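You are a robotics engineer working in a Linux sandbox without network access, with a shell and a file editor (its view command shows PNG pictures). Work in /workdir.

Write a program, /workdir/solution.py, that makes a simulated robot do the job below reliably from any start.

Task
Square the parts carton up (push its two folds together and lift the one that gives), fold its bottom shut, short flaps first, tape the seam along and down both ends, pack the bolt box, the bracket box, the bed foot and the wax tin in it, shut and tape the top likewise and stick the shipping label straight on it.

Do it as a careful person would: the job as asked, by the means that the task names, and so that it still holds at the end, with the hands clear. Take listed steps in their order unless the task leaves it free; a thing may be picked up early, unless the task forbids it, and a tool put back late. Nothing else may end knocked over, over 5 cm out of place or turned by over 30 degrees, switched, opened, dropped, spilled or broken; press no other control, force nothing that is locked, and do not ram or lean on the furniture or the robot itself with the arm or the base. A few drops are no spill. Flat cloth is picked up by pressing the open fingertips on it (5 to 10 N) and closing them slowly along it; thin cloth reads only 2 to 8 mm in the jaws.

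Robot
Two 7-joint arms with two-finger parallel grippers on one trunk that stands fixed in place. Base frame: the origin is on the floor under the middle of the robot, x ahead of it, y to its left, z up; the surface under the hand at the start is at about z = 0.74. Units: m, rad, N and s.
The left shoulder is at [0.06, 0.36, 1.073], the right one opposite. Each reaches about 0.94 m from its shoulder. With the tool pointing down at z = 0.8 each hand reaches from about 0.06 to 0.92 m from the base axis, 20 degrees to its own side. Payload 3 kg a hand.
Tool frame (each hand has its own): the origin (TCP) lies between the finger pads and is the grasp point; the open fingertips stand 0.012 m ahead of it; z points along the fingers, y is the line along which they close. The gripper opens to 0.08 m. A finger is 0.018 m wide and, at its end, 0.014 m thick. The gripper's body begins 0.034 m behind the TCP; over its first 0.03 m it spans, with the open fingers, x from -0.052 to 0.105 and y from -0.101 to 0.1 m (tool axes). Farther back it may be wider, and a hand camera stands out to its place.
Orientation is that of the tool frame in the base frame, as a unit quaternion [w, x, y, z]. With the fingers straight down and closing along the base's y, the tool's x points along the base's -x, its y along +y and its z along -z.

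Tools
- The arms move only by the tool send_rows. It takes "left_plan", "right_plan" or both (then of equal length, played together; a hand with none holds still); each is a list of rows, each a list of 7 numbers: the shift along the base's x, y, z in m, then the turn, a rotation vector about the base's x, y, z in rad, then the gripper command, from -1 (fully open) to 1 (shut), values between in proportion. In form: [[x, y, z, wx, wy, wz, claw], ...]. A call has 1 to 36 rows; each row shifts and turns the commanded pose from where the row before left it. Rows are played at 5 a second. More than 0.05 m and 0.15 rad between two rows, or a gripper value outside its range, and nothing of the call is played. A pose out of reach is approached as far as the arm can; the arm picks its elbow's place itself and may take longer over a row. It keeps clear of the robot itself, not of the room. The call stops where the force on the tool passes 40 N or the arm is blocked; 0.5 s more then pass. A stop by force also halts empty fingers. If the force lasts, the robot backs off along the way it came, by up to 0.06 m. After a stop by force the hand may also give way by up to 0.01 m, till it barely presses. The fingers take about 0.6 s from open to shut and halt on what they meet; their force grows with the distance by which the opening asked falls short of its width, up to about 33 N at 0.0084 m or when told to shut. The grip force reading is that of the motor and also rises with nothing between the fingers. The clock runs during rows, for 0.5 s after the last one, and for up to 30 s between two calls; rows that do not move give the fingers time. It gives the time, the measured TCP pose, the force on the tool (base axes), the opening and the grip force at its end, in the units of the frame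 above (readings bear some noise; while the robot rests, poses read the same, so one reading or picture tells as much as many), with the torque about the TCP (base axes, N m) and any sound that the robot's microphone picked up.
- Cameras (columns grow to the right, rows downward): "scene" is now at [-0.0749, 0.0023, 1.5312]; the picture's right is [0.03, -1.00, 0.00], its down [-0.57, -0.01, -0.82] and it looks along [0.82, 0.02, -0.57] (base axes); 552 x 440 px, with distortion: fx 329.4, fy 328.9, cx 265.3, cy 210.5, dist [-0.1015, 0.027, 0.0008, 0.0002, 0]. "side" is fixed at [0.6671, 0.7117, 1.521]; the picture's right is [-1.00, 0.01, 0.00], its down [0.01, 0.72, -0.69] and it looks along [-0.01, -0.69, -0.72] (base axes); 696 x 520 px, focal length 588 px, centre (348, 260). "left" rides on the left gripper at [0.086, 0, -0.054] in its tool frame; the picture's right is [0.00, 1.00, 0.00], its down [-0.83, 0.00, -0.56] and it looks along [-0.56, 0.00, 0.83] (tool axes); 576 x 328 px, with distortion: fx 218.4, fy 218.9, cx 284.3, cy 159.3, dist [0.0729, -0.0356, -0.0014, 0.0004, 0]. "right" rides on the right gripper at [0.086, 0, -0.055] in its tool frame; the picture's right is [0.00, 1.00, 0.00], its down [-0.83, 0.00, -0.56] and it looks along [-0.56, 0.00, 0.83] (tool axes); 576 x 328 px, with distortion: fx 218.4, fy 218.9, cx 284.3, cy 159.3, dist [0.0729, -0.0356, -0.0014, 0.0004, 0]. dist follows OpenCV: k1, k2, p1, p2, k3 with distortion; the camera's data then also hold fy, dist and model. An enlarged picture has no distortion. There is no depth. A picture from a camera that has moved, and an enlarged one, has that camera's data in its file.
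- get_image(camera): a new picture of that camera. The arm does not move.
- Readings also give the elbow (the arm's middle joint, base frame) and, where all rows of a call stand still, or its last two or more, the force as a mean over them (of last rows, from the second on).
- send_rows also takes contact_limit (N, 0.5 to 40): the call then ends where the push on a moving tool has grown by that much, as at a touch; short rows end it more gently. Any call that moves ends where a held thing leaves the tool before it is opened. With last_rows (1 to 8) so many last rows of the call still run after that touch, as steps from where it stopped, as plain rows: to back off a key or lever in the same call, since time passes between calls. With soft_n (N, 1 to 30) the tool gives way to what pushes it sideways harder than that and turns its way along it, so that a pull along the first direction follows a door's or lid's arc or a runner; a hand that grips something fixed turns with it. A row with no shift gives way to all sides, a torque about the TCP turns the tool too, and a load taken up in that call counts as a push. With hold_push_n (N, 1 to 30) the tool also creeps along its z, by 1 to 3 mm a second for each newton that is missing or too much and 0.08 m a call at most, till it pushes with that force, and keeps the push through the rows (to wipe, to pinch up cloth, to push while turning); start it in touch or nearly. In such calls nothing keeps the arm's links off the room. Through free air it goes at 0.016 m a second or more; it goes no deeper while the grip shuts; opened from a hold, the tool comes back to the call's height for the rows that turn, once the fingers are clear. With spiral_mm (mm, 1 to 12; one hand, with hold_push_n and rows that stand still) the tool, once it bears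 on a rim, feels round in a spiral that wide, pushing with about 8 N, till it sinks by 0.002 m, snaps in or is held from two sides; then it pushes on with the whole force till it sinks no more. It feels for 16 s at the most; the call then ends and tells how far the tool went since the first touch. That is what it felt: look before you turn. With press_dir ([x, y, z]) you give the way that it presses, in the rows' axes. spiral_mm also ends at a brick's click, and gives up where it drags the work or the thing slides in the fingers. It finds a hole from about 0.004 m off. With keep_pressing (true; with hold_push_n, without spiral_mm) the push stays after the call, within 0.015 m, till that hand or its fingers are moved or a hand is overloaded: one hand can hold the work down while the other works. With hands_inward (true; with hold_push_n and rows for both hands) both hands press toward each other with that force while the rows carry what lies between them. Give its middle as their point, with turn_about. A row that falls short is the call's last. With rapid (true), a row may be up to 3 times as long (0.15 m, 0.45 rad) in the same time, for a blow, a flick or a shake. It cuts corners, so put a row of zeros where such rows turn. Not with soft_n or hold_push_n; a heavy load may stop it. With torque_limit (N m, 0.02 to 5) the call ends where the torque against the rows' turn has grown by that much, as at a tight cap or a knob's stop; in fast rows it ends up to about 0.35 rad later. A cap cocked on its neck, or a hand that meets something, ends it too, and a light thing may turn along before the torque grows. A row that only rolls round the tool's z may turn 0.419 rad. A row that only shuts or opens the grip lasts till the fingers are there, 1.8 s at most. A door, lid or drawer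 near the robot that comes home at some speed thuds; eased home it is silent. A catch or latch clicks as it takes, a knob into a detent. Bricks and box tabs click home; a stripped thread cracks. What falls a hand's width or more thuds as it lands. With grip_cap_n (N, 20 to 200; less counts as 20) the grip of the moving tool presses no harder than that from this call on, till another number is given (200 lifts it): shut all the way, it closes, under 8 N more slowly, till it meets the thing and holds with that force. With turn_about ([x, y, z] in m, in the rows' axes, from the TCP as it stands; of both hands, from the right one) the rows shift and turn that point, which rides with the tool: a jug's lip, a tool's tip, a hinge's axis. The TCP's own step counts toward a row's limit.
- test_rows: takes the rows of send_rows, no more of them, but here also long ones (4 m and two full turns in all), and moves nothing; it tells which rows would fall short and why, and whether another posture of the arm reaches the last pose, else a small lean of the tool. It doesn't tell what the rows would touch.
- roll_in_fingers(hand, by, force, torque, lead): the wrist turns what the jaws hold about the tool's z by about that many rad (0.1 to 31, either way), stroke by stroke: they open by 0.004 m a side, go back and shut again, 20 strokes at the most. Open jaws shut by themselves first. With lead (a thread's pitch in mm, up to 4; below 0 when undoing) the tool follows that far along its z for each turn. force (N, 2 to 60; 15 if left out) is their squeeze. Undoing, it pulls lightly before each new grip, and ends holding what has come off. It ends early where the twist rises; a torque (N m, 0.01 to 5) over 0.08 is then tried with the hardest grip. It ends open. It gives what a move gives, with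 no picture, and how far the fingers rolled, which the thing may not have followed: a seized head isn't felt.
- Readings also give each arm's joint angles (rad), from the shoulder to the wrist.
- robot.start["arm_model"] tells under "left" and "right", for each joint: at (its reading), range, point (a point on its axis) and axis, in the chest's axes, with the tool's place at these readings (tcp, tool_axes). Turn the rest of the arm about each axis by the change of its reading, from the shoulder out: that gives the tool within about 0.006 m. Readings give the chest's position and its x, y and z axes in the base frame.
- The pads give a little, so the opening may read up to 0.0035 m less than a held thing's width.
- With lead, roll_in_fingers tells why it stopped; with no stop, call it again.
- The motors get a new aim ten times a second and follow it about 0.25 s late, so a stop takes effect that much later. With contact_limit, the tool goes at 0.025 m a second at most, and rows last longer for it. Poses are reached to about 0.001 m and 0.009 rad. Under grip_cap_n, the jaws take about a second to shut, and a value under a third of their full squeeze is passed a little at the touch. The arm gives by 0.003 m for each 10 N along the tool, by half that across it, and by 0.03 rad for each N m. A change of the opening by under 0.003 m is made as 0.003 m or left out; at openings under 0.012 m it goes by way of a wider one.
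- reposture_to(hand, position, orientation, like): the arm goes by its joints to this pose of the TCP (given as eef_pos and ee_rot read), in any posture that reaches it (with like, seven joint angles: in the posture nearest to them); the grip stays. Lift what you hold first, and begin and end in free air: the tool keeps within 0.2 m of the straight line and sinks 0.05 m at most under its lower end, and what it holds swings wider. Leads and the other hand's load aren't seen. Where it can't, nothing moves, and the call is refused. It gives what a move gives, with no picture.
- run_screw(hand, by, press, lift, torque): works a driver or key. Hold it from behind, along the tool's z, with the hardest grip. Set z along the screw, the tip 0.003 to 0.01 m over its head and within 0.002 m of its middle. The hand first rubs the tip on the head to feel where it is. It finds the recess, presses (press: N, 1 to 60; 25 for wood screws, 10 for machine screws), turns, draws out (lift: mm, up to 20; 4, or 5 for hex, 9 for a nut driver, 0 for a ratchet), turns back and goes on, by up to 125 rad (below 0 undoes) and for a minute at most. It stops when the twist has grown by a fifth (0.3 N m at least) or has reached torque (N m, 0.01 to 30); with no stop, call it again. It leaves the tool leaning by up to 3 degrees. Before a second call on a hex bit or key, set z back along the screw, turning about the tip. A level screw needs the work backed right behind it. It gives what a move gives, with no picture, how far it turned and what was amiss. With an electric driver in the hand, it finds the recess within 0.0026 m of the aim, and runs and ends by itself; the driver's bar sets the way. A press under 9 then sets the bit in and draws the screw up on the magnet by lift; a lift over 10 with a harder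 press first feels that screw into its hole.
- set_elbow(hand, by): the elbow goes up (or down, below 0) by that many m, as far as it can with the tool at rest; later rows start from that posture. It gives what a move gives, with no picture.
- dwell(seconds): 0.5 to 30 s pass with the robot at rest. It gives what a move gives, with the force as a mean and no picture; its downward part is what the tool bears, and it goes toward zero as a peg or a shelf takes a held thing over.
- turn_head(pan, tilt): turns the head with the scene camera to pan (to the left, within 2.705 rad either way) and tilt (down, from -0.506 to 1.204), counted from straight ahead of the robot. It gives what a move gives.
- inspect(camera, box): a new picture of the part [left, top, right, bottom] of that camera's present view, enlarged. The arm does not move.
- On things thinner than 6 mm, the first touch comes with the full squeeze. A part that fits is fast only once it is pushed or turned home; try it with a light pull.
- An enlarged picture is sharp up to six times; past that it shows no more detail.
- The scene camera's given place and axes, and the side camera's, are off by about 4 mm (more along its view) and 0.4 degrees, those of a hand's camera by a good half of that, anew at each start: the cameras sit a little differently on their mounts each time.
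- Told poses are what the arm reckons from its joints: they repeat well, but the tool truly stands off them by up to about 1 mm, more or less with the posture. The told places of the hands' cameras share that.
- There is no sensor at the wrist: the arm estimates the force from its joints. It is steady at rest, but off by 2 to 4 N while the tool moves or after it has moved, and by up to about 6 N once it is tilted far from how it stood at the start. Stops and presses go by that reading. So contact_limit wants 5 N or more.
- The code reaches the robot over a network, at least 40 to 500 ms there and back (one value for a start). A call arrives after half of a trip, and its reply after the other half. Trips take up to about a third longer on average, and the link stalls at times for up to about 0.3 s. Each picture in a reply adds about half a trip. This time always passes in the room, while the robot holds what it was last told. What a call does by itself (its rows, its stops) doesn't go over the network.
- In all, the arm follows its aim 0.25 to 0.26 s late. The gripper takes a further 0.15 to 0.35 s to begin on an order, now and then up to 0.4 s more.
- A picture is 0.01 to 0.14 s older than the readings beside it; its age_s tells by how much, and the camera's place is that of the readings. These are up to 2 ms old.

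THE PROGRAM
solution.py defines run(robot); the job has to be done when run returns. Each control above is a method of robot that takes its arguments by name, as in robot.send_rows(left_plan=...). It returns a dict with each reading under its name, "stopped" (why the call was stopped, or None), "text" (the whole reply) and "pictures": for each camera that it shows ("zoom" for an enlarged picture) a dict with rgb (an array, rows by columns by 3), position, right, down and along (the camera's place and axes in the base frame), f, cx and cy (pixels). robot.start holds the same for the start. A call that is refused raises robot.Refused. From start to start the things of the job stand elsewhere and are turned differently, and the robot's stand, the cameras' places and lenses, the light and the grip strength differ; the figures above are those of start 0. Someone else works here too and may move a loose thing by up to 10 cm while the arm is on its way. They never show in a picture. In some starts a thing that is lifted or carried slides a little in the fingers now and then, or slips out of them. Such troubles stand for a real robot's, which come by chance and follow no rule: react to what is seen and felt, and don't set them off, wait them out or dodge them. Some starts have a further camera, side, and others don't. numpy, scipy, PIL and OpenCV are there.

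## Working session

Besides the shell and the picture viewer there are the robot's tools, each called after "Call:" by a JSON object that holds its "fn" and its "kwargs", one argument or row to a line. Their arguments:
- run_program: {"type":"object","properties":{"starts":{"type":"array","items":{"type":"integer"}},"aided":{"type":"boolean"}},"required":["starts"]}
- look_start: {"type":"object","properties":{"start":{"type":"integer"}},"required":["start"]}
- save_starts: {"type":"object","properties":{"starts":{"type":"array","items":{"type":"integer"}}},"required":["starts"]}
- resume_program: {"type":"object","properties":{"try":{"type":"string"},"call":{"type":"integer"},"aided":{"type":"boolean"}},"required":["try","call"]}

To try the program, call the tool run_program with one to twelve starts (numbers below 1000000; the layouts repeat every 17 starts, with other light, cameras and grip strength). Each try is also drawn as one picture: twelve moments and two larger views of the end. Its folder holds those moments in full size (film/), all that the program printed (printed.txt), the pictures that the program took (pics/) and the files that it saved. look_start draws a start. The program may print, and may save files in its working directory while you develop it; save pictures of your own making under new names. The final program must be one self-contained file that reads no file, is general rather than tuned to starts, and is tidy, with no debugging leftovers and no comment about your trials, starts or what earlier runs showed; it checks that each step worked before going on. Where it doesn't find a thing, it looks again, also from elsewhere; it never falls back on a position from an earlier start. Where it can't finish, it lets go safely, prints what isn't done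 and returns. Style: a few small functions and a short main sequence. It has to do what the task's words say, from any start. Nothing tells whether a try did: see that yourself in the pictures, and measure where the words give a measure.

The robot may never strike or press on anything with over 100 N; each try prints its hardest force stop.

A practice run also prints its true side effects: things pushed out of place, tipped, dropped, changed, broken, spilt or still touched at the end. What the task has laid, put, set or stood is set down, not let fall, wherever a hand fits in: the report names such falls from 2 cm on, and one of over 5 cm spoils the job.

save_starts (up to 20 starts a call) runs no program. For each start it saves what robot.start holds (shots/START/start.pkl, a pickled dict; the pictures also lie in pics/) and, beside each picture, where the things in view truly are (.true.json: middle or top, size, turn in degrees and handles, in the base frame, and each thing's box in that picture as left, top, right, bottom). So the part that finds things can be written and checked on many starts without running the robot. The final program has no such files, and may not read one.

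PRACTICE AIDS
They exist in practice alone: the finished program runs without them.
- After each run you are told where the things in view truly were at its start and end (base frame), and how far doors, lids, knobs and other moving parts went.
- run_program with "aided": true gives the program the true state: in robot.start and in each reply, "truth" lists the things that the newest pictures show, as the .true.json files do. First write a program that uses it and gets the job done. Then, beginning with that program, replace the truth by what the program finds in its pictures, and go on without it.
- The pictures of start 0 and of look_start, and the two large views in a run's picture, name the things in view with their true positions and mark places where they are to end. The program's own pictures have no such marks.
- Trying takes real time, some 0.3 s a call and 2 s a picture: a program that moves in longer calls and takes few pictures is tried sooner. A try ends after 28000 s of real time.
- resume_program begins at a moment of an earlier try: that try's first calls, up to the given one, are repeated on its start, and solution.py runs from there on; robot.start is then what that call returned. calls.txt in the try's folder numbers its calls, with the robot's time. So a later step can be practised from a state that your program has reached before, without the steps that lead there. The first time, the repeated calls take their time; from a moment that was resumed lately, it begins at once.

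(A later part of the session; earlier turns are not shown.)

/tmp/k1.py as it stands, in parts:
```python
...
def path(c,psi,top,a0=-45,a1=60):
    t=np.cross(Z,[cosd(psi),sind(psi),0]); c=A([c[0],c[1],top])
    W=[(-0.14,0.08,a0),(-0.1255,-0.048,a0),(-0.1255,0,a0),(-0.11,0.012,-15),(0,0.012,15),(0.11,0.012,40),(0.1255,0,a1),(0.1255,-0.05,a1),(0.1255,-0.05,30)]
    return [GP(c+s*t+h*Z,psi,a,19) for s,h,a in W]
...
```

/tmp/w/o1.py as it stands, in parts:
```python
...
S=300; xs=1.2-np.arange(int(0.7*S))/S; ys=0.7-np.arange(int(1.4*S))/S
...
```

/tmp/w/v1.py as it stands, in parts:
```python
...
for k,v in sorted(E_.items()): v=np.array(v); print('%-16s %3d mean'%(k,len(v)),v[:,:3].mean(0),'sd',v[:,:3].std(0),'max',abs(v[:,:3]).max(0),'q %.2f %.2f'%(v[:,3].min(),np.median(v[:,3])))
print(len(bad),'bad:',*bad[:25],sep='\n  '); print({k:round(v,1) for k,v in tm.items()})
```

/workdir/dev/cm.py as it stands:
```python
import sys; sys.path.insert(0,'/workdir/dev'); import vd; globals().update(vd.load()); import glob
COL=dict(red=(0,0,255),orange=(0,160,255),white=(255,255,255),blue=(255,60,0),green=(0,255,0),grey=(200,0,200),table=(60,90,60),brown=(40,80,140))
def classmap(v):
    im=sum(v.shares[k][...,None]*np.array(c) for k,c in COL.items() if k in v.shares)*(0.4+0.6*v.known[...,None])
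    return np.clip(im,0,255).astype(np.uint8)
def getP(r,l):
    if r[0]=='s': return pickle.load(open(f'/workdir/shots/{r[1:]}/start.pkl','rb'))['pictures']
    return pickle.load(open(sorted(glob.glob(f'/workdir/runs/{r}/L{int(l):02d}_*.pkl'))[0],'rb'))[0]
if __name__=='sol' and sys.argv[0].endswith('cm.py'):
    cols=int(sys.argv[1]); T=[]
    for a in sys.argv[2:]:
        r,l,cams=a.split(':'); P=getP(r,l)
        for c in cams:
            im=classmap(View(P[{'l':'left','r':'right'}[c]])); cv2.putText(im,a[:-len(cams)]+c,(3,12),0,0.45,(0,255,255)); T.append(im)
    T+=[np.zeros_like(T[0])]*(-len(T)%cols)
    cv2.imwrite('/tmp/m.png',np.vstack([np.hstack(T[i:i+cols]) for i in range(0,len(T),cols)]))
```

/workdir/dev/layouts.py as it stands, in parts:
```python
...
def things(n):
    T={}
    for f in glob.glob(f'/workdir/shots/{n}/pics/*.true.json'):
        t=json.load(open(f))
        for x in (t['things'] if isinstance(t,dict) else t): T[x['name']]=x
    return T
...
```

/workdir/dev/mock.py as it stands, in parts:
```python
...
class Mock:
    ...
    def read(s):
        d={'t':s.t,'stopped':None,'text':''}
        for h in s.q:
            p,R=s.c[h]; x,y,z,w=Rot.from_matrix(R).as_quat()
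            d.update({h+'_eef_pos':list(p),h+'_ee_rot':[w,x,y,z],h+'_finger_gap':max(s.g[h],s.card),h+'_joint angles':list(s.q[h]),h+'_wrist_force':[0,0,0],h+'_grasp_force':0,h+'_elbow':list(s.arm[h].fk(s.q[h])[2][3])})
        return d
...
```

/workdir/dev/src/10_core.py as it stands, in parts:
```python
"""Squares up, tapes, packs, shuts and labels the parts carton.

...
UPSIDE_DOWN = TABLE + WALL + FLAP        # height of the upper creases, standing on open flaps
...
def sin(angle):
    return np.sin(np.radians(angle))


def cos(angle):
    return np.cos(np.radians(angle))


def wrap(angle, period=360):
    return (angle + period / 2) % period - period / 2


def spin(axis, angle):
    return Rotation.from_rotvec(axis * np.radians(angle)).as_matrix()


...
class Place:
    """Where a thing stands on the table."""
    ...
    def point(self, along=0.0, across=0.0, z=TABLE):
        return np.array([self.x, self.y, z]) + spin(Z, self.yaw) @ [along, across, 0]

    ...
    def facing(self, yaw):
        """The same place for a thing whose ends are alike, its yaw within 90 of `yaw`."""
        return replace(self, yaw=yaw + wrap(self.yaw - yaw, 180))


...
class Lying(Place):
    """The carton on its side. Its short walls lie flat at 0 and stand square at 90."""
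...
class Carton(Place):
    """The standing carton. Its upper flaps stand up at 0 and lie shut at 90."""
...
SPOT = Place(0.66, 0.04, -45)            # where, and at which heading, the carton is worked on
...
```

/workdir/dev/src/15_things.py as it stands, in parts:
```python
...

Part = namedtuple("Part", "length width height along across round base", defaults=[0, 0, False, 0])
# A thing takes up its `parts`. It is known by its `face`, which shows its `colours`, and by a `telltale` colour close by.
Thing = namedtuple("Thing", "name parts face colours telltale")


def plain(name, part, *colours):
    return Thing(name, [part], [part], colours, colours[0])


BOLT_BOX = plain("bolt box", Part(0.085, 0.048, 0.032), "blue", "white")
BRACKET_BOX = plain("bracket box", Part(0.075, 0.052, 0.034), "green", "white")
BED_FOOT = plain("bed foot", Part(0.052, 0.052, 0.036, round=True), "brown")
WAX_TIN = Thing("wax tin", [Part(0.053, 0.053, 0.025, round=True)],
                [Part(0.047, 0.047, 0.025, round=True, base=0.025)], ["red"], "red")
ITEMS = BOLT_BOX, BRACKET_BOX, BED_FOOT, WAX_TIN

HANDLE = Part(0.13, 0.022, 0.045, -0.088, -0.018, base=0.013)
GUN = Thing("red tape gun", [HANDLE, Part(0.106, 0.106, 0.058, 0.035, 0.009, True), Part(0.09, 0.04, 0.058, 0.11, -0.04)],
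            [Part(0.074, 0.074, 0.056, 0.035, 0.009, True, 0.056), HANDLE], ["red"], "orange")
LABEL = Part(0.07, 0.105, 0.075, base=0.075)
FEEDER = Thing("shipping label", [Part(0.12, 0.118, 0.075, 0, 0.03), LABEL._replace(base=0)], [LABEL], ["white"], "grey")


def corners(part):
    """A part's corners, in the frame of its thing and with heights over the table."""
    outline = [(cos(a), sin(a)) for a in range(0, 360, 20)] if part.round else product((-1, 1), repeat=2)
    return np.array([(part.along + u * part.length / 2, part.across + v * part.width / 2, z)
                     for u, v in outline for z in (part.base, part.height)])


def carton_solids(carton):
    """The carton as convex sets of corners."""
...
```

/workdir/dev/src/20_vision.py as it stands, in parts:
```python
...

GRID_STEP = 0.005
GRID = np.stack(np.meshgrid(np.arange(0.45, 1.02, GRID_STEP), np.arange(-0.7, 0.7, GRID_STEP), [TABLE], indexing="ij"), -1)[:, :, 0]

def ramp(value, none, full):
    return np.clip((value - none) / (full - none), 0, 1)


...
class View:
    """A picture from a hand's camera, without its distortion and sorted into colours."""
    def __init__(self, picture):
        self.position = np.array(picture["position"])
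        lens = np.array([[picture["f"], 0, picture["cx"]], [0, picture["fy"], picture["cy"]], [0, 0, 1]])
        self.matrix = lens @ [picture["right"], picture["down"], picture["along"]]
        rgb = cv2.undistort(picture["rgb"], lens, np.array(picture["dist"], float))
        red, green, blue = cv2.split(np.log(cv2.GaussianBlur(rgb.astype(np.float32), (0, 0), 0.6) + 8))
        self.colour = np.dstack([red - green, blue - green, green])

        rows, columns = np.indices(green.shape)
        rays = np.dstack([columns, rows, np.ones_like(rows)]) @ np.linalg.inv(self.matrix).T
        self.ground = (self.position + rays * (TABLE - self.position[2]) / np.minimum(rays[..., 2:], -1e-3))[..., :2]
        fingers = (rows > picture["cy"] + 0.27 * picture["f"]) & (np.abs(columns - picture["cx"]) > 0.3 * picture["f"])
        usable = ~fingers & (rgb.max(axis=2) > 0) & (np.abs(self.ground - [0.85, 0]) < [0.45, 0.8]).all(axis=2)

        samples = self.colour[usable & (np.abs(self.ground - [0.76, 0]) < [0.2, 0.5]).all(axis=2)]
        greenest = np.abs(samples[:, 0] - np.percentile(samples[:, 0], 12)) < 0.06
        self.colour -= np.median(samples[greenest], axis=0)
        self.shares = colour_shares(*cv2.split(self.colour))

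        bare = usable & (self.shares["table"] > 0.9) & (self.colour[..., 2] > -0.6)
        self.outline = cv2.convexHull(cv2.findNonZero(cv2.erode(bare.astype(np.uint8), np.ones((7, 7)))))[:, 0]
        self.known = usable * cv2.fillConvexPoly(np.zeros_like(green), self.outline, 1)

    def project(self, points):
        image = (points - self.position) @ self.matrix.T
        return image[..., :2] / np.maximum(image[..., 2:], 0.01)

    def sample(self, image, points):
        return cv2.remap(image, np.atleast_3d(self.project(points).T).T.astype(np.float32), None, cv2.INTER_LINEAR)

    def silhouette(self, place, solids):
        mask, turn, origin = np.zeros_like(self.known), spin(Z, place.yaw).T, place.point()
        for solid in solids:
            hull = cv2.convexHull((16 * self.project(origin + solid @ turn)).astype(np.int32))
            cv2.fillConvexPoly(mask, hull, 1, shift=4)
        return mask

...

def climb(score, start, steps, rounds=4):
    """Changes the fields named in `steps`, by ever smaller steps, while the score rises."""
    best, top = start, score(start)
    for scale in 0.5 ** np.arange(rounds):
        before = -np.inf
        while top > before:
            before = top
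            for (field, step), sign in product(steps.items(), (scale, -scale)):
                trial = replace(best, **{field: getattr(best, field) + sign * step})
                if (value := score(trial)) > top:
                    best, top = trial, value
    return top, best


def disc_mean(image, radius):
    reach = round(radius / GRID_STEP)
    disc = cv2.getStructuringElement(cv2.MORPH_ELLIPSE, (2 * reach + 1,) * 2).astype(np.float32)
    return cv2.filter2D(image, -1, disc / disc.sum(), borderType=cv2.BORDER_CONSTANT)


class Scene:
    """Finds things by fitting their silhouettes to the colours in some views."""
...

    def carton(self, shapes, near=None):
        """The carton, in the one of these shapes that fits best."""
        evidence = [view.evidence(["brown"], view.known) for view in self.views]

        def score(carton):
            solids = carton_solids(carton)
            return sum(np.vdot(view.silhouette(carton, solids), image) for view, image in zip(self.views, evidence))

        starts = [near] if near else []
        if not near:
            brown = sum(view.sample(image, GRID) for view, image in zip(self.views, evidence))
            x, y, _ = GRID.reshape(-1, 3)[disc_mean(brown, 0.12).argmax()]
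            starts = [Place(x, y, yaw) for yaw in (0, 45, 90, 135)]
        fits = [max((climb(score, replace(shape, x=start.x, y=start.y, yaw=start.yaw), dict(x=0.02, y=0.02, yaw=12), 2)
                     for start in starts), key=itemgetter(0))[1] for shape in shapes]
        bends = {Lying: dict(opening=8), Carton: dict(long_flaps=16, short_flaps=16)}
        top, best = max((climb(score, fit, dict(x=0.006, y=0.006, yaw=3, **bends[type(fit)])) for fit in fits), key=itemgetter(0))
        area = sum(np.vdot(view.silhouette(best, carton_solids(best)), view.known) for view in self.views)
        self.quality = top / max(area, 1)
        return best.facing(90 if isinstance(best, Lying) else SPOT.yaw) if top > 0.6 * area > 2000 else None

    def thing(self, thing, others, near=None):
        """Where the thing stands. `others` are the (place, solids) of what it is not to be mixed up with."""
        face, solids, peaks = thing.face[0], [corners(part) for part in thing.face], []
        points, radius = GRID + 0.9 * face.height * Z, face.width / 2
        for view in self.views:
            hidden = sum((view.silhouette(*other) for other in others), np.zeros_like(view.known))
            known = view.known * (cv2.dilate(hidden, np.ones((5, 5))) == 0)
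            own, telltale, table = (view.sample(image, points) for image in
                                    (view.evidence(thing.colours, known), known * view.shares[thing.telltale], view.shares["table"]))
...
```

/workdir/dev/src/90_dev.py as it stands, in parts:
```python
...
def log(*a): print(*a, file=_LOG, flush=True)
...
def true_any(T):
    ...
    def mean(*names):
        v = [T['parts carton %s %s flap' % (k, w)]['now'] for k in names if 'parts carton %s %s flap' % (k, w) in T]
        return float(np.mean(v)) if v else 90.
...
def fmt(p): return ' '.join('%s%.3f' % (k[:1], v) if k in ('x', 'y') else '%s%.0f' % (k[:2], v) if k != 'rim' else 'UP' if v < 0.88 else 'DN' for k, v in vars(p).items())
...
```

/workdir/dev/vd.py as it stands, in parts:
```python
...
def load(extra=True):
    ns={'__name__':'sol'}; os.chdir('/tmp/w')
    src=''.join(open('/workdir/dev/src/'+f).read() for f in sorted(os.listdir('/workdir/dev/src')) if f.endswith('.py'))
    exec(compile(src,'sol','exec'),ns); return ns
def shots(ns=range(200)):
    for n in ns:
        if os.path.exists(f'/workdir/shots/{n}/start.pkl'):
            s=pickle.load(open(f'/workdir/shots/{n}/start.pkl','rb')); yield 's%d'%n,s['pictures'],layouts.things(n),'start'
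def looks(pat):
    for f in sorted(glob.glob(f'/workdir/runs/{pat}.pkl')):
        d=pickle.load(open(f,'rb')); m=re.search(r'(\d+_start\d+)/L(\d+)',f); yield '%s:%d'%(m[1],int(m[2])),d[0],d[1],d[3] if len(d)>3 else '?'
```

```bash
cd /workdir/dev; cp -r src /tmp/w/src_047b; python3 - <<'EOF'
import re
p='src/15_things.py'; s=open(p).read()
a=s.index('Part = namedtuple'); b=s.index('def corners')
s=s[:a]+'''Part = namedtuple("Part", "length width height along across round base", defaults=[0, 0, False, 0])
# A thing takes up its `parts`. It is known by its `coats`, (colours, part) pairs of which the later cover the earlier.
Thing = namedtuple("Thing", "name parts coats")


def face(length, width, height, along=0, across=0, round=False):
    return Part(length, width, height, along, across, round, base=height)


def small_box(name, colour, length, width, height):
    body, sticker = Part(length, width, height), face(length - 0.008, width - 0.009, height)
    return Thing(name, [body], [([colour], body), (["white", "brown", "grey"], sticker)])


BOLT_BOX = small_box("bolt box", "blue", 0.085, 0.048, 0.032)
BRACKET_BOX = small_box("bracket box", "green", 0.075, 0.052, 0.034)
BED_FOOT = Thing("bed foot", [Part(0.052, 0.052, 0.036, round=True)],
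                 [(["brown"], Part(0.049, 0.049, 0.035, round=True))])
WAX_TIN = Thing("wax tin", [Part(0.053, 0.053, 0.025, round=True)], [(["red"], face(0.048, 0.048, 0.025, round=True))])
ITEMS = BOLT_BOX, BRACKET_BOX, BED_FOOT, WAX_TIN

HANDLE = Part(0.13, 0.022, 0.045, -0.088, -0.018, base=0.013)
ROLL = Part(0.106, 0.106, 0.058, 0.035, 0.009, True)
GUN = Thing("red tape gun", [HANDLE, ROLL, Part(0.09, 0.04, 0.058, 0.11, -0.04)],
            [(["orange"], ROLL), (["red"], face(0.074, 0.074, 0.056, 0.035, 0.009, True)), (["red"], HANDLE)])
FEEDER = Thing("shipping label", [Part(0.12, 0.118, 0.075, 0, 0.03), Part(0.07, 0.105, 0.075)],
               [(["grey", "blue"], face(0.1, 0.09, 0.075, 0, 0.025)), (["white"], face(0.068, 0.105, 0.075))])


'''+s[b:]
s=s.replace('''def corners(part):
    """A part's corners, in the frame of its thing and with heights over the table."""
    outline = [(cos(a), sin(a)) for a in range(0, 360, 20)] if part.round else product((-1, 1), repeat=2)
    return np.array([(part.along + u * part.length / 2, part.across + v * part.width / 2, z)
''','''def corners(part, margin=0.0):
    """A part's corners, in the frame of its thing and with heights over the table."""
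    outline = [(cos(a), sin(a)) for a in range(0, 360, 20)] if part.round else product((-1, 1), repeat=2)
    return np.array([(part.along + u * (part.length / 2 + margin), part.across + v * (part.width / 2 + margin), z)
''')
open(p,'w').write(s)

p='src/20_vision.py'; s=open(p).read()
a=s.index('    def silhouette'); b=s.index('def climb')
s=s[:a]+'''    def paint(self, place, coats):
        """Fills the outline of each (corners, image) pair from its image; gives the patch and where it lies."""
        turn, origin, size = spin(Z, place.yaw).T, place.point(), self.known.shape[::-1]
        hulls = [cv2.convexHull((16 * self.project(origin + solid @ turn)).astype(np.int32))[:, 0] for solid, _ in coats]
        pixels = np.clip(np.vstack(hulls) // 16, 0, np.subtract(size, 2))
        (left, top), (right, bottom) = pixels.min(axis=0), pixels.max(axis=0) + 2
        window = np.s_[top:bottom, left:right]
        patch = np.zeros_like(self.known[window])
        for hull, (_, image) in zip(hulls, coats):
            mask = cv2.fillConvexPoly(np.zeros(patch.shape, np.uint8), hull - 16 * np.int32([left, top]), 1, shift=4)
            cv2.copyTo(image[window], mask, patch)
        return patch, window

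    def total(self, place, coats):
        return float(self.paint(place, coats)[0].sum())

    def evidence(self, colours, known):
        """For a thing of these colours: 1 where they show, -1 on the bare table, a little against on other things."""
        own = np.minimum(sum(self.shares[name] for name in colours), 1)
        return known * (1.3 * own - 0.7 * self.shares["table"] - 0.3)

    def likely_places(self, thing, known):
        """The few places at which all of the thing's colours show, with bare table around them."""
        main = thing.coats[0][1]
        points, radius = GRID + main.height * Z, main.width / 2
        likely = np.minimum(disc_mean(self.sample(self.shares["table"], points), 3 * radius), 0.4)
        for colours, _ in thing.coats:
            likely *= disc_mean(self.sample(known * sum(self.shares[name] for name in colours), points), 1.2 * radius)
        peaks, least = [], 0.2 * likely.max()
        while len(peaks) < 3 and likely.max() > max(least, 1e-3):
            peaks.append(GRID.reshape(-1, 3)[likely.argmax()])
            likely[np.linalg.norm(GRID - peaks[-1], axis=2) < 3 * radius] = 0
        return [[Place(*Place(x, y, yaw).point(-main.along, -main.across)[:2], yaw)
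                 for yaw in (range(-180, 180, 15) if len(thing.coats) > 1 else [0])] for x, y, _ in peaks]

    def fits(self, thing, others, near):
        """(quality, place) pairs for the thing; 1 is a perfect match."""
        known, everywhere = self.known.copy(), np.ones_like(self.known)
        for place, solids in others:
            patch, window = self.paint(place, [(solid, everywhere) for solid in solids])
            known[window] *= 1 - patch
        known = cv2.erode(known, np.ones((5, 5)))
        coats = [(corners(part), self.evidence(colours, known)) for colours, part in thing.coats]
        halo = corners(thing.coats[0][1], 0.012), -np.maximum(coats[0][1], 0)
        score = partial(self.total, coats=coats)
        for starts in [[near]] if near else self.likely_places(thing, known):
            _, best = climb(score, max(starts, key=score), dict(x=0.006, y=0.006, yaw=6 * (len(coats) > 1)))
            area = self.total(best, [(solid, everywhere) for solid, _ in coats])
            yield self.total(best, [halo, *coats]) / max(area, 50), best


'''+s[b:]
a=s.index('    def carton(self')
s=s[:a]+'''    def carton(self, shapes, near=None):
        """The carton, in the one of these shapes that fits best."""
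        evidence = [view.evidence(["brown"], view.known) for view in self.views]

        def score(carton, images=evidence):
            solids = carton_solids(carton)
            return sum(view.total(carton, [(solid, image) for solid in solids]) for view, image in zip(self.views, images))

        starts = [near] if near else []
        if not near:
            brown = sum(view.sample(image, GRID) for view, image in zip(self.views, evidence))
            x, y, _ = GRID.reshape(-1, 3)[disc_mean(brown, 0.12).argmax()]
            starts = [Place(x, y, yaw) for yaw in (0, 45, 90, 135)]
        fits = [max((climb(score, replace(shape, x=start.x, y=start.y, yaw=start.yaw), dict(x=0.02, y=0.02, yaw=12), 2)
                     for start in starts), key=itemgetter(0))[1] for shape in shapes]
        bends = {Lying: dict(opening=8), Carton: dict(long_flaps=16, short_flaps=16)}
        self.fitted = [climb(score, fit, dict(x=0.006, y=0.006, yaw=3, **bends[type(fit)])) for fit in fits]
        top, best = max(self.fitted, key=itemgetter(0))
        area = score(best, [view.known for view in self.views])
        self.quality = top / max(area, 1)
        return best.facing(90 if isinstance(best, Lying) else SPOT.yaw) if top > 0.6 * area > 2000 else None

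    def thing(self, thing, others, near=None):
        """Where the thing stands, as the nearer camera sees it. `others` are the (place, solids) of known things."""
        fits = [(quality - 0.5 * abs(place.y - view.position[1]), quality, place)
                for view in self.views for quality, place in view.fits(thing, others, near)]
        self.quality = max([f[1] for f in fits], default=0)
        return max((fit for fit in fits if fit[1] > 0.35), key=itemgetter(0), default=[None])[-1]
'''
s=s.replace('''        self.known = usable * cv2.fillConvexPoly(np.zeros_like(green), self.outline, 1)''','''        self.known = usable * cv2.fillConvexPoly(np.zeros_like(green), self.outline, 1)''')
open(p,'w').write(s)
EOF
cd /tmp/w; python3 v1.py '047*/L*' 2; python3 v1.py shots
```

```text
bed foot          53 mean [-0.7 -0.4  0. ] sd [3.2 1.4 0. ] max [6.7 5.5 0. ] q 0.60 0.69
bed foot*          3 mean [-1.7  1.2  0. ] sd [1.3 0.4 0. ] max [3.5 1.5 0. ] q 0.71 0.74
bolt box          51 mean [-0.7  0.1 -0.1] sd [2.2 0.9 1. ] max [4.7 2.  3. ] q 0.46 0.75
bolt box*          1 mean [1.  0.8 0. ] sd [0. 0. 0.] max [1.  0.8 0. ] q 0.80 0.80
bracket box       52 mean [ 0.7 -0.4  0.1] sd [2.1 2.5 0.9] max [3.8 4.  3. ] q 0.61 0.75
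bracket box*       4 mean [ 0.4 -0.4 -0.2] sd [1.6 1.1 0.3] max [3.2 1.5 0.8] q 0.55 0.68
red tape gun      60 mean [ 2.3  0.4 -0.3] sd [1.5 1.4 0.7] max [5. 4. 2.] q 0.60 0.76
red tape gun*      3 mean [2.5 1.5 0.2] sd [2.1 1.1 0.4] max [4.  3.  0.8] q 0.60 0.69
shipping label    50 mean [-0.3 -2.1  0.8] sd [2.1 1.9 1.8] max [7.2 6.5 4.5] q 0.55 0.68
shipping label*    1 mean [ 0.2 -3.  -0.8] sd [0. 0. 0.] max [0.2 3.  0.8] q 0.68 0.68
wax tin           66 mean [ 0.  -0.5  0. ] sd [2.3 2.3 0. ] max [4.  3.8 0. ] q 0.76 0.88
wax tin*           3 mean [2.5 0.  0. ] sd [2.2 0.6 0. ] max [4.8 0.8 0. ] q 0.90 0.91
40
  bad:
  047_start1:17 red tape gun [ 73.6  21.6 162.5   0.4]
  047_start1:19 red tape gun [ 72.1   8.9 143.    0.4]
  047_start1:21 red tape gun [ 74.4  17.1 156.5   0.4]
  047_start1:25 red tape gun [ 72.9  18.6 158.8   0.4]
  047_start1:33 red tape gun [ 72.1   8.9 143.    0.4]
  047_start1:35 shipping label none q0.20
  047_start10:1 shipping label [ 1.1 -7.   7.5  0.6]
  047_start10:9 bed foot [  62.3 -440.5    0.     0.5]
  047_start10:9 shipping label [-0.6 -4.3  5.2  0.6]
  047_start10:15 red tape gun [ 72.4  10.1 148.2   0.4]
  047_start10:31 wax tin* none q0.00
  047_start10:33 wax tin* none q0.00
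  047_start10:41 shipping label [-5.3  0.7 42.   0.4]
  047_start14:12 bracket box none q0.16
  047_start14:28 bracket box none q0.17
  047_start7:4 bed foot [-312.  -298.     0.     0.5]
  047_start7:6 bed foot [-336.5 -296.     0.     0.5]
  047_start7:6 shipping label [-10.   -3.    2.    0.6]
  047_start7:8 bed foot [-312.  -296.5    0.     0.5]
  047_start7:14 shipping label [-11.7  -3.    2.    0.6]
  047_start7:16 bed foot [-9.5  2.   0.   0.7]
  047_start7:16 shipping label [-15.2   1.3   2.    0.6]
  047_start7:20 bed foot [  61.8 -443.     0.     0.5]
  047_start7:20 shipping label [-10.2  -3.    2.8   0.6]
  047_start7:22 shipping label [-11.   -3.7  -1.    0.6]
{'scene': 7.0, 'bolt box': 2.1, 'bracket box': 2.1, 'bed foot': 2.9, 'wax tin': 1.9, 'red tape gun': 3.3, 'shipping label': 3.7}
bed foot          17 mean [-0.7 -0.8  0. ] sd [2.4 2.  0. ] max [4.8 4.  0. ] q 0.50 0.71
bolt box          32 mean [-0.4 -0.7  0.3] sd [3.  2.3 1.3] max [6.2 4.3 3. ] q 0.58 0.80
bracket box       15 mean [ 0.7 -1.5  0. ] sd [1.6 2.7 1.7] max [5.  6.2 4. ] q 0.67 0.74
red tape gun      12 mean [ 2.1 -1.6 -0.5] sd [2.2 1.6 1. ] max [5.  5.3 2.8] q 0.49 0.64
shipping label    25 mean [-0.8 -1.4  0.4] sd [3.7 3.4 1.7] max [6.5 6.8 5. ] q 0.49 0.69
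wax tin           27 mean [ 0.2 -1.4  0. ] sd [1.7 2.5 0. ] max [3.7 5.  0. ] q 0.39 0.86
92
  bad:
  s0 red tape gun none q0.29
  s1 bracket box none q0.16
  s1 red tape gun [ 69.4   7.6 143.    0.4]
  s2 bracket box none q0.00
  s2 wax tin none q-0.00
  s2 red tape gun none q0.28
  s3 bolt box none q0.00
  s3 bed foot [ 169.8 -356.     0.     0.5]
  s3 wax tin none q0.09
  s3 red tape gun [ 67.8   9.3 138.5   0.6]
  s3 shipping label none q-0.03
  s4 bracket box none q0.00
  s4 bed foot none q0.18
  s4 red tape gun [ 65.6   9.1 147.5   0.5]
  s5 bed foot [ 247.3 -584.2    0.     0.6]
  s6 bracket box [ -4.7 -17.5 -84.8   0.4]
  s6 red tape gun none q0.23
  s7 bracket box [  3.8 -15.  -78.    0.4]
  s7 bed foot [-8.   0.3  0.   0.6]
  s7 red tape gun [ 18.   45.5 -82.    0.5]
  s7 shipping label [-20.5  -3.    2.    0.6]
  s8 bolt box [-5.2 -4.   7.   0.8]
  s8 bracket box none q0.00
  s8 wax tin [ 0.5 -8.2  0.   0.8]
  s9 bed foot [-102.7 -134.2    0.     0.5]
{'scene': 2.9, 'bolt box': 1.4, 'bracket box': 1.2, 'bed foot': 1.8, 'wax tin': 1.1, 'red tape gun': 1.7, 'shipping label': 1.8}
```

```bash
cat > /tmp/w/ov.py <<'EOF'
import sys; sys.path.insert(0,'/workdir/dev'); exec(open('/workdir/dev/cm.py').read().split("if __name__")[0]); import layouts
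def getPT(a):
    if a[0]=='s': return getP(a,0),layouts.things(int(a[1:]))
    r,l=a.split(':'); d=pickle.load(open(sorted(glob.glob(f'/workdir/runs/{r}/L{int(l):02d}_*.pkl'))[0],'rb')); return d[0],d[1]
def others_of(T,but):
    o=[(Place(*T[t.name]['centre'][:2],T[t.name]['yaw']),[corners(p) for p in t.parts]) for t in (GUN,FEEDER) if t.name in T and t is not but and T[t.name]['centre'][2]<0.83]
    if 'parts carton' in T: c=true_any(T); o.append((c,carton_solids(c)))
    return o
def und(p):
    L=np.array([[p["f"], 0, p["cx"]], [0, p["fy"], p["cy"]], [0, 0, 1]]); return cv2.undistort(p['rgb'],L,np.array(p['dist'],float))[:,:,::-1].copy()
def draw(im,v,pl,solids,col,k=1):
    for s in solids: cv2.polylines(im,[cv2.convexHull((16*k*(v.project(pl.point()+s@spin(Z,pl.yaw).T)+.5-.5/k)).astype(np.int32))],True,col,1,cv2.LINE_AA,4)
if sys.argv[0].endswith('ov.py'):
  tiles=[]
  for a in sys.argv[1:]:
    a,key=a.split('/'); P,T=getPT(a); th=next(t for t in (*ITEMS,GUN,FEEDER) if key in t.name); best=None
    for c in('left','right'):
        if c in P:
            v=View(P[c])
            for q,pl in v.fits(th,others_of(T,th),None):
                m=q-0.5*abs(pl.y-v.position[1])
                if best is None or (q>0.35,m)>best[0]: best=(q>0.35,m),q,pl,v,c
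    _,q,pl,v,c=best; u,w=v.project(pl.point(z=0.77)); row=[]
    for im in und(P[c]),classmap(v):
        im=cv2.resize(im,None,fx=2,fy=2); draw(im,v,pl,[corners(p) for _,p in th.coats],(255,255,0),2)
        row.append(cv2.getRectSubPix(im,(280,240),(2*float(u),2*float(w))))
    im=np.vstack(row); cv2.putText(im,'%s %s %s q%.2f'%(a[4:] if a[0]!='s' else a,key,c[0],q),(3,12),0,0.45,(0,255,255)); tiles.append(im)
  tiles+=[np.zeros_like(tiles[0])]*(-len(tiles)%6)
  cv2.imwrite('/tmp/m.png',np.vstack([np.hstack(tiles[i:i+6]) for i in range(0,len(tiles),6)]))
EOF
cd /tmp/w; python3 ov.py 047_start1:17/gun 047_start10:15/gun s3/gun s0/gun s7/gun 047_start10:9/foot 047_start7:4/foot s5/foot 047_start7:16/label 047_start10:41/label 047_start14:12/brack s6/brack
```

```text
(no output)
```

View /tmp/m.png

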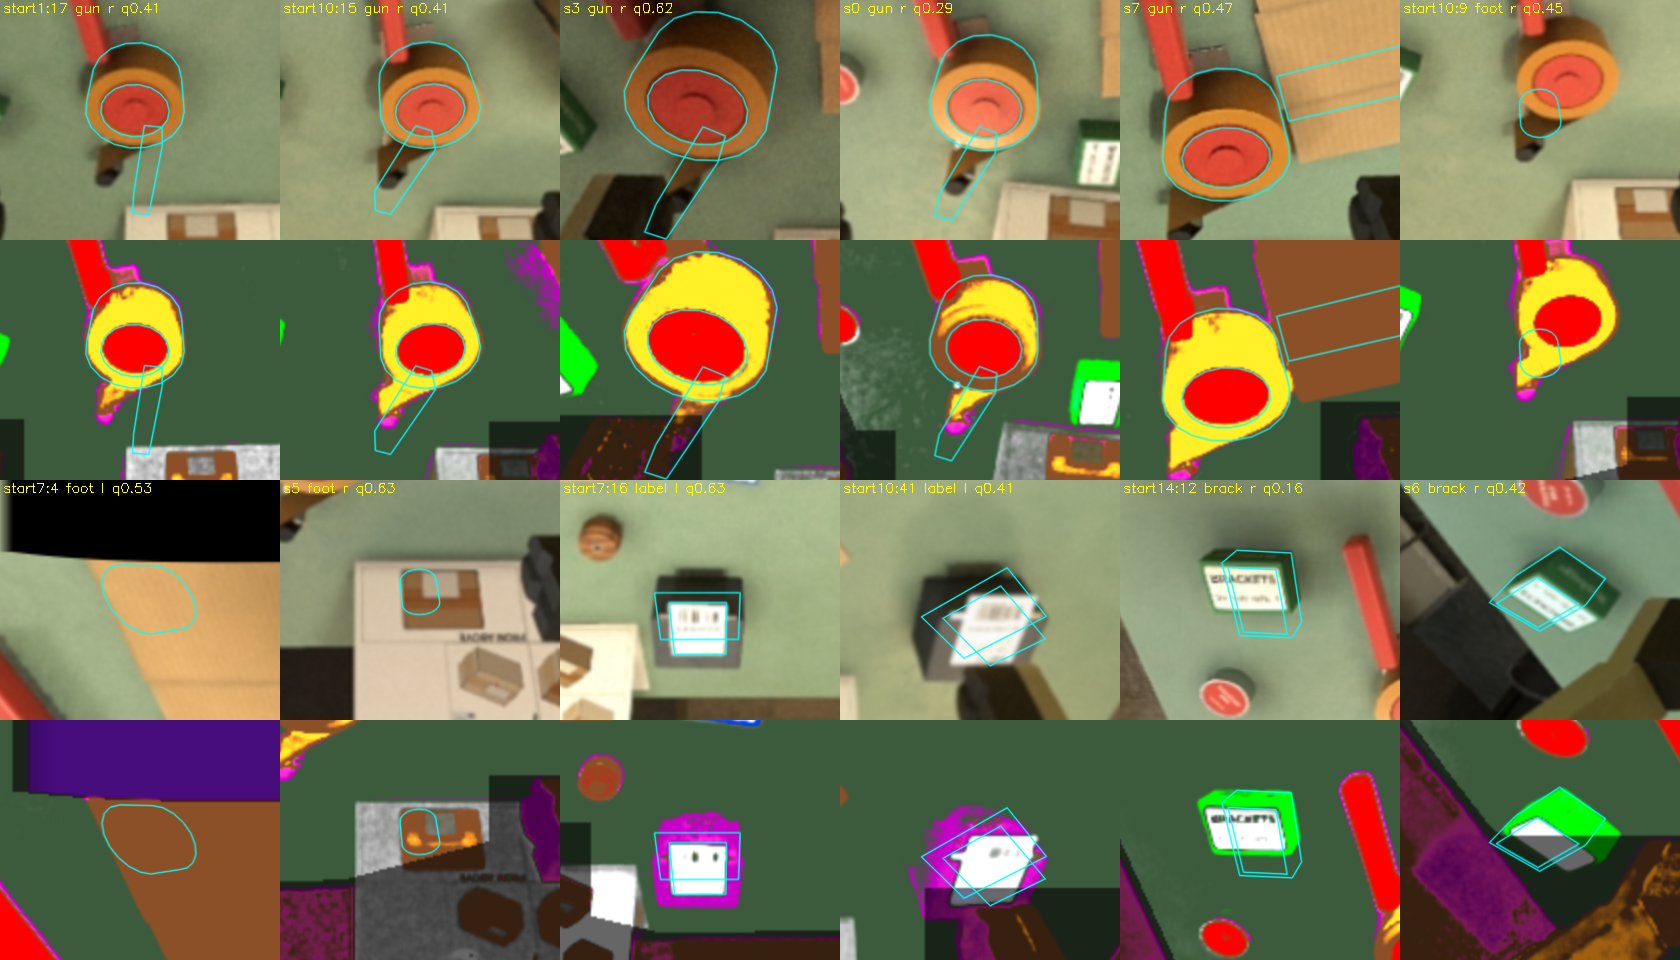

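```bash
cd /workdir/dev; python3 - <<'EOF'
p='src/15_things.py'; s=open(p).read()
s=s.replace('''Thing = namedtuple("Thing", "name parts coats")''','''Thing = namedtuple("Thing", "name parts coats headings", defaults=[[0]])''')
s=s.replace('''(["white", "brown", "grey"], sticker)])''','''(["white", "brown", "grey"], sticker)], range(0, 180, 30))''')
s=s.replace('''(["red"], HANDLE)])''','''(["red"], HANDLE)],
            range(-180, 180, 15))''')
s=s.replace('''(["white"], face(0.068, 0.105, 0.075))])''','''(["white"], face(0.068, 0.105, 0.075))],
               range(-150, -29, 30))''')
open(p,'w').write(s)
p='src/20_vision.py'; s=open(p).read()
s=s.replace('''        return [[Place(*Place(x, y, yaw).point(-main.along, -main.across)[:2], yaw)
                 for yaw in (range(-180, 180, 15) if len(thing.coats) > 1 else [0])] for x, y, _ in peaks]''','''        return [[Place(*Place(x, y, yaw).point(-main.along, -main.across)[:2], yaw) for yaw in thing.headings]
                for x, y, _ in peaks]''')
a=s.index('        halo = corners'); b=s.index('def climb')
s=s[:a]+'''        score = partial(self.total, coats=coats)

        def around(place, image):
            return self.total(place, [(corners(part, 0.015), image) for part in thing.parts]
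                              + [(corners(part), 0 * image) for part in thing.parts])

        for starts in [[near]] if near else self.likely_places(thing, known):
            _, rough = max((climb(score, start, dict(x=0.008, y=0.008), 1) for start in starts), key=itemgetter(0))
            top, best = climb(score, rough, dict(x=0.006, y=0.006, yaw=6 * (len(thing.headings) > 1)))
            area = self.total(best, [(solid, everywhere) for solid, _ in coats])
            alone = around(best, known * self.shares["table"]) / (around(best, known) + 0.1 * area + 1)
            yield top / max(area, 50) * min(alone / 0.7, 1) ** 2, best


'''+s[b:]
open(p,'w').write(s)
EOF
cd /tmp/w; sed -i 's/bad\[:25\]/bad[:30]/' v1.py; python3 v1.py '047*/L*' 2; python3 v1.py shots | grep -v none
```

```text
bed foot          53 mean [-0.9 -0.3  0. ] sd [3.3 1.5 0. ] max [7.  5.5 0. ] q 0.60 0.69
bed foot*          3 mean [-1.7  0.8  0. ] sd [1.1 0.6 0. ] max [3.2 1.3 0. ] q 0.71 0.74
bolt box          51 mean [-0.6 -0.  -0.2] sd [2.1 0.7 1.1] max [5.  1.8 3. ] q 0.47 0.76
bolt box*          1 mean [1.  0.8 0. ] sd [0. 0. 0.] max [1.  0.8 0. ] q 0.63 0.63
bracket box       55 mean [ 0.8 -0.5  0.4] sd [2.1 2.3 1. ] max [3.8 4.5 2.5] q 0.61 0.74
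bracket box*       4 mean [ 0.5 -0.4 -0.2] sd [1.6 1.1 0.3] max [3.2 1.5 0.8] q 0.57 0.70
red tape gun      66 mean [ 2.8  0.6 -0.4] sd [1.5 1.2 0.6] max [5.  3.  1.2] q 0.61 0.76
red tape gun*      3 mean [2.5 1.3 0.2] sd [2.1 1.  0.4] max [4.  2.8 0.8] q 0.59 0.70
shipping label    64 mean [-0.3 -1.7 -0.7] sd [3.6 1.3 1.4] max [7.2 4.2 4.5] q 0.52 0.86
shipping label*    1 mean [ 0.5 -2.3  0. ] sd [0. 0. 0.] max [0.5 2.3 0. ] q 0.81 0.81
wax tin           66 mean [ 0.  -0.5  0. ] sd [2.3 2.4 0. ] max [4.7 3.8 0. ] q 0.76 0.88
wax tin*           3 mean [2.6 0.2 0. ] sd [2.1 0.8 0. ] max [4.8 1.2 0. ] q 0.95 0.95
17
  bad:
  047_start1:35 shipping label none q0.32
  047_start10:9 bed foot none q0.17
  047_start10:31 wax tin* none q0.00
  047_start10:33 wax tin* none q0.00
  047_start7:4 bed foot none q0.14
  047_start7:6 bed foot none q0.15
  047_start7:6 shipping label [-8.  -1.5 -1.   0.9]
  047_start7:8 bed foot none q0.12
  047_start7:16 bed foot [-8.2  2.   0.   0.7]
  047_start7:16 shipping label [-10.7  -0.2   2.    0.8]
  047_start7:20 bed foot none q0.21
  047_start7:20 shipping label [-8.  -1.5  1.2  0.9]
  047_start7:24 shipping label [-8.  -3.   1.2  0.9]
  047_start7:30 shipping label [-8.  -2.2  2.   0.9]
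  047_start7:40 wax tin* none q0.00
  047_start7:42 shipping label [-8.  -2.2 -0.2  0.9]
  047_start7:56 shipping label [-8.  -1.5 -0.2  0.8]
{'scene': 6.9, 'bolt box': 2.5, 'bracket box': 2.6, 'bed foot': 2.9, 'wax tin': 2.0, 'red tape gun': 6.9, 'shipping label': 5.2}
bed foot          21 mean [-1.1  0.2  0. ] sd [2.6 2.4 0. ] max [5.5 4.5 0. ] q 0.35 0.71
bolt box          34 mean [-0.4 -0.8  0.5] sd [2.9 2.3 1.6] max [6.2 4.5 4. ] q 0.49 0.80
bracket box       19 mean [ 0.7 -1.9 -0.1] sd [1.8 2.4 1.5] max [5.5 5.7 3.2] q 0.43 0.73
red tape gun      34 mean [ 1.6 -0.4 -0.6] sd [2.2 2.1 0.6] max [6.3 4.7 1. ] q 0.45 0.65
shipping label    24 mean [-0.2 -1.5 -0. ] sd [3.3 3.1 1.5] max [7.2 7.  3. ] q 0.65 0.88
wax tin           28 mean [ 0.4 -1.7  0. ] sd [1.7 2.7 0. ] max [3.7 7.7 0. ] q 0.38 0.85
60
  bad:
  s7 bed foot [-8.   0.3  0.   0.6]
  s7 shipping label [-13.   -3.    1.2   0.8]
  s10 bed foot [ 8.5 -2.5  0.   0.8]
  s13 wax tin [-207.   119.3    0.     0.8]
  s15 bed foot [11.3  2.5  0.   0.4]
  s103 shipping label [-6.   6.8  5.   0.6]
{'scene': 2.8, 'bolt box': 1.6, 'bracket box': 1.3, 'bed foot': 1.6, 'wax tin': 1.0, 'red tape gun': 4.5, 'shipping label': 2.5}
```

```bash
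cat > /tmp/w/v2.py <<'EOF'
import sys,time; sys.path.insert(0,'/workdir/dev'); import vd; globals().update(vd.load())
def shapes_for(step,c):
    if step in('start','lay_out','gather'): return [Lying(0,0)]
    if step=='square': return [Lying(0,0),Lying(0,0,0,90)]
    if step=='stand': return [Lying(0,0,0,90),Carton(0,0,0,UPSIDE_DOWN)]
    fl=[(0,0),(0,95),(45,95),(90,95)] if c.rim==UPSIDE_DOWN else [(0,0),(-65,-42),(-65,95),(35,95),(90,95)]
    return [Carton(0,0,0,c.rim,*f) for f in fl]
src=vd.shots() if sys.argv[1]=='shots' else vd.looks(sys.argv[1]); last=None; tt=[]
for name,P,T,step in src:
    if 'left' not in P or 'right' not in P or 'parts carton' not in T: continue
    c=true_any(T); key=(name.split(':')[0],fmt(c),P['left']['position'][2]>1.0)
    if key==last: continue
    last=key; S=Scene([P['left'],P['right']]); t=time.time(); f=S.carton(shapes_for(step,c)); tt.append(time.time()-t)
    o='%-9s %-7s %-22s'%(name.replace('_start','_')[-9:],step[:7],fmt(c).split(' ',3)[3])
    if f is None: print(o,'none q%.2f'%S.quality); continue
    sc=sorted([s for s,_ in S.fitted])[::-1]
    print(o,'e %5.1f %5.1f %4.1f'%(1e3*(f.x-c.x),1e3*(f.y-c.y),wrap(f.yaw-c.yaw,180)),fmt(f).split(' ',3)[3],'q%.2f'%S.quality)
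print('time',np.mean(tt),np.max(tt))
EOF
cd /tmp/w; python3 v2.py '047_start1[04]/L*' | sed 's/ sk-\?[0-9]*//g; s/  */ /g'
```

```text
047_10:1 lay_out op2 e 2.3 -0.0 0.0 op0 q0.98
047_10:2 lay_out op2 e 4.8 0.5 0.0 op0 q0.99
047_10:3 lay_out op2 e 1.8 -0.5 0.0 op0 q0.98
047_10:8 square op5 e 2.3 0.5 0.4 op3 q0.98
047_10:9 square op86 e -1.7 2.6 0.0 op86 q0.97
047_10:11 stand DN lo0 sh0 e 5.2 11.4 8.6 DN lo0 sh0 q0.91
047_10:13 shut DN lo-1 sh100 e 1.9 -0.2 -0.4 DN lo0 sh95 q0.93
047_10:14 shut DN lo46 sh94 e 2.1 1.3 0.0 DN lo47 sh95 q0.92
047_10:17 tape DN lo90 sh95 e 1.6 0.5 -0.8 DN lo93 sh95 q0.94
047_10:19 turn UP lo1 sh0 e 1.5 0.3 1.9 UP lo3 sh6 q0.94
047_10:21 spread UP lo0 sh0 e 5.8 -2.8 -0.4 UP lo0 sh8 q0.95
047_10:22 spread UP lo-63 sh0 e 5.0 -1.8 0.0 UP lo-71 sh8 q0.96
047_10:26 spread UP lo-63 sh-41 e 2.5 0.2 -0.4 UP lo-69 sh-40 q0.95
047_10:37 packbed UP lo-63 sh-41 e 4.5 0.5 -0.8 UP lo-69 sh-40 q0.84
047_14:1 lay_out op2 e 2.3 1.5 0.0 op0 q0.97
047_14:2 lay_out op2 e 6.5 0.5 0.0 op0 q0.98
047_14:3 lay_out op2 e 0.3 2.2 0.0 op0 q0.98
047_14:10 square op5 e 0.0 1.7 0.8 op4 q0.98
047_14:11 square op87 e -4.1 1.9 -1.0 op87 q0.95
047_14:13 stand DN lo-0 sh0 e -2.7 5.4 1.5 DN lo0 sh16 q0.91
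047_14:15 shut DN lo-1 sh102 e 0.8 5.2 0.5 DN lo85 sh95 q0.93
047_14:16 shut DN lo47 sh94 e -0.1 4.1 -1.0 DN lo96 sh80 q0.92
047_14:19 tape DN lo90 sh95 e 0.5 4.3 0.8 DN lo58 sh95 q0.95
047_14:21 turn UP lo0 sh0 e -0.8 1.5 1.5 UP lo0 sh0 q0.95
047_14:23 spread UP lo-0 sh0 e 4.6 1.9 1.1 UP lo2 sh2 q0.96
047_14:24 spread UP lo-64 sh0 e 2.1 2.1 0.4 UP lo-62 sh1 q0.95
047_14:25 spread UP lo-64 sh-42 e -0.2 0.9 0.0 UP lo-60 sh-40 q0.95
047_14:34 packbed UP lo-64 sh-42 e -0.2 2.9 -0.4 UP lo-59 sh-42 q0.84
047_14:39 shut UP lo-64 sh92 e 1.8 2.9 0.8 UP lo-61 sh54 q0.83
047_14:40 shut UP lo35 sh92 e 2.8 3.1 0.4 UP lo39 sh95 q0.89
047_14:43 tape UP lo90 sh92 e 3.9 2.2 -1.0 UP lo79 sh95 q0.89
047_14:46 label UP lo90 sh92 e 2.1 2.9 -0.6 UP lo96 sh96 q0.73
time 0.43473468720912933 0.8950119018554688
```

```bash
cd /workdir/dev; python3 - <<'EOF'
p='src/20_vision.py'; s=open(p).read()
s=s.replace('''        self.colour = np.dstack([red - green, blue - green, green])
''','''        self.colour = np.dstack([red - green, blue - green, green])
        slope = np.hypot(*np.gradient(green))
        self.edges = cv2.GaussianBlur(ramp(slope, 0.01, 0.08), (0, 0), 1.5)
''')
s=s.replace('''    def evidence(self''','''    def along_edge(self, place, start, end):
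        """The length, in pixels, over which an edge shows on this line."""
        points = place.point() + np.linspace(start, end, 25)[None] @ spin(Z, place.yaw).T
        return float(self.sample(self.edges, points)[0, 1:] @ np.linalg.norm(np.diff(self.project(points[0]), axis=0), axis=1))

    def evidence(self''')
s=s.replace('''        def score(carton, images=evidence):
            solids = carton_solids(carton)
            return sum(view.total(carton, [(solid, image) for solid in solids]) for view, image in zip(self.views, images))
''','''        def covered(carton, images=evidence):
            solids = carton_solids(carton)
            return sum(view.total(carton, [(solid, image) for solid in solids]) for view, image in zip(self.views, images))

        def score(carton):
            return covered(carton) + LAM * sum(view.along_edge(carton, *flap[1::2])
                                             for flap in carton_solids(carton)[1:] for view in self.views)
''')
s=s.replace("(climb(score, replace(shape","(climb(covered, replace(shape")
s=s.replace('''        area = score(best, [view.known for view in self.views])
''','''        top, area = covered(best), covered(best, [view.known for view in self.views])
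''')
s=s.replace('GRID_STEP = 0.005','LAM = 5\nGRID_STEP = 0.005')
open(p,'w').write(s)
EOF
cd /tmp/w; cat > v3.py <<'EOF'
import sys,time; sys.path.insert(0,'/workdir/dev'); import vd; ns=vd.load(); globals().update(ns)
exec(open('/tmp/w/v2.py').read().split('\n',1)[1].split('src=')[0])
D=[]; last=None
for name,P,T,step in vd.looks(sys.argv[1]):
    if 'left' not in P or 'right' not in P or 'parts carton' not in T: continue
    c=true_any(T); key=(name.split(':')[0],fmt(c))
    if key==last or isinstance(c,Lying): continue
    last=key; D.append((name,step,c,Scene([P['left'],P['right']])))
for lam in map(float,sys.argv[2:]):
    ns['LAM']=lam; E=[]; bad=[]
    for name,step,c,S in D:
        f=S.carton(shapes_for(step,c))
        if not isinstance(f,Carton): bad.append(name+' none'); continue
        if abs(f.long_flaps-c.long_flaps)>15 or (c.long_flaps<25 and abs(f.short_flaps-c.short_flaps)>20): bad.append('%s %d,%d>%d,%d'%(name[9:],c.long_flaps,c.short_flaps,f.long_flaps,f.short_flaps))
        if abs(c.skew)<3: E.append([1e3*(f.x-c.x),1e3*(f.y-c.y),wrap(f.yaw-c.yaw,180)])
    E=np.array(E); print(lam,len(D),E.mean(0).round(1),E.std(0).round(1),abs(E).max(0).round(1),bad)
EOF
python3 v3.py '047*/L*' 0 4 10 20
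```

```text
0.0 44 [1.4 0.6 0.4] [1.9 2.8 1.3] [5.8 7.8 7. ] ['1:15 90,93>75,95', '14:15 -1,101>85,95', '14:16 47,93>96,80', '14:19 90,95>58,95', '14:39 -64,92>-61,54', '7:51 -63,93>-67,48']
4.0 44 [1.1 0.6 0. ] [1.7 2.4 0.5] [5.  5.1 1.1] ['10:17 90,95>22,143', '14:15 -1,101>69,101', '14:19 90,95>57,79']
10.0 44 [ 1.1  1.  -0. ] [1.9 2.6 0.7] [5.8 7.3 2.2] ['10:17 90,95>22,141', '14:19 90,95>34,59']
20.0 44 [0.9 1.7 0.1] [2.4 2.6 0.8] [6.1 6.6 2.6] ['1:15 90,93>18,-40', '10:17 90,95>20,143', '14:19 90,95>33,137']
```

```bash
cd /workdir/dev; sed -i 's/LAM = 5/LAM = 4/' src/20_vision.py; cat > /tmp/w/v4.py <<'EOF'
import sys,time; sys.path.insert(0,'/workdir/dev'); import vd; ns=vd.load(); globals().update(ns)
def tab(p):
    v=View(p); L=np.array([[p["f"], 0, p["cx"]], [0, p["fy"], p["cy"]], [0, 0, 1]]); rgb=cv2.undistort(p['rgb'],L,np.array(p['dist'],float))
    r,g,b=cv2.split(np.log(cv2.GaussianBlur(rgb.astype(np.float32),(0,0),0.6)+8)); return (np.dstack([r-g,b-g,g])-v.colour)[100,100],(v.known*v.shares['table']).mean()
A=np.array([tab(P[c])[0] for n,P,T,s in vd.shots() for c in('left','right')]); print(np.percentile(A,[0,5,50,95,100],axis=0).round(2))
for run in '047_start10','047_start7':
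  for c in 'left','right':
    print(run,c,*['%s%.2f,%.2f,%.2f'%('*' if P[c]['position'][2]<1.1 else '',*t[0][:2],t[1]) for i,(n,P,T,s) in enumerate(vd.looks(run+'/L*')) if c in P and (P[c]['position'][2]<1.1 or i%14==0) for t in [tab(P[c])]])
EOF
python3 /tmp/w/v4.py
```

```text
[[-0.18 -0.31  4.72]
 [-0.13 -0.28  4.82]
 [-0.08 -0.24  5.08]
 [-0.04 -0.19  5.3 ]
 [ 0.02 -0.15  5.53]]
047_start10 left -0.08,-0.26,0.29 *-0.08,-0.27,0.24 *-0.06,-0.28,0.48 -0.07,-0.27,0.29 *-0.07,-0.29,0.30 -0.06,-0.27,0.26 *-0.07,-0.28,0.50
047_start10 right -0.05,-0.28,0.24 *-0.04,-0.32,0.14 -0.05,-0.28,0.21 *-0.06,-0.29,0.40 -0.05,-0.28,0.20 *-0.04,-0.29,0.48 *-0.04,-0.29,0.47
047_start7 left -0.09,-0.26,0.28 *-0.09,-0.27,0.26 *-0.07,-0.28,0.30 -0.08,-0.26,0.35 -0.08,-0.26,0.30 *-0.08,-0.26,0.44 *-0.08,-0.29,0.61 *-0.08,-0.27,0.34
047_start7 right -0.10,-0.27,0.23 *-0.10,-0.26,0.15 -0.09,-0.26,0.28 *-0.08,-0.26,0.36 -0.09,-0.27,0.22 *-0.08,-0.28,0.45 *-0.09,-0.29,0.46 *-0.09,-0.29,0.29 *-0.08,-0.25,0.47
```

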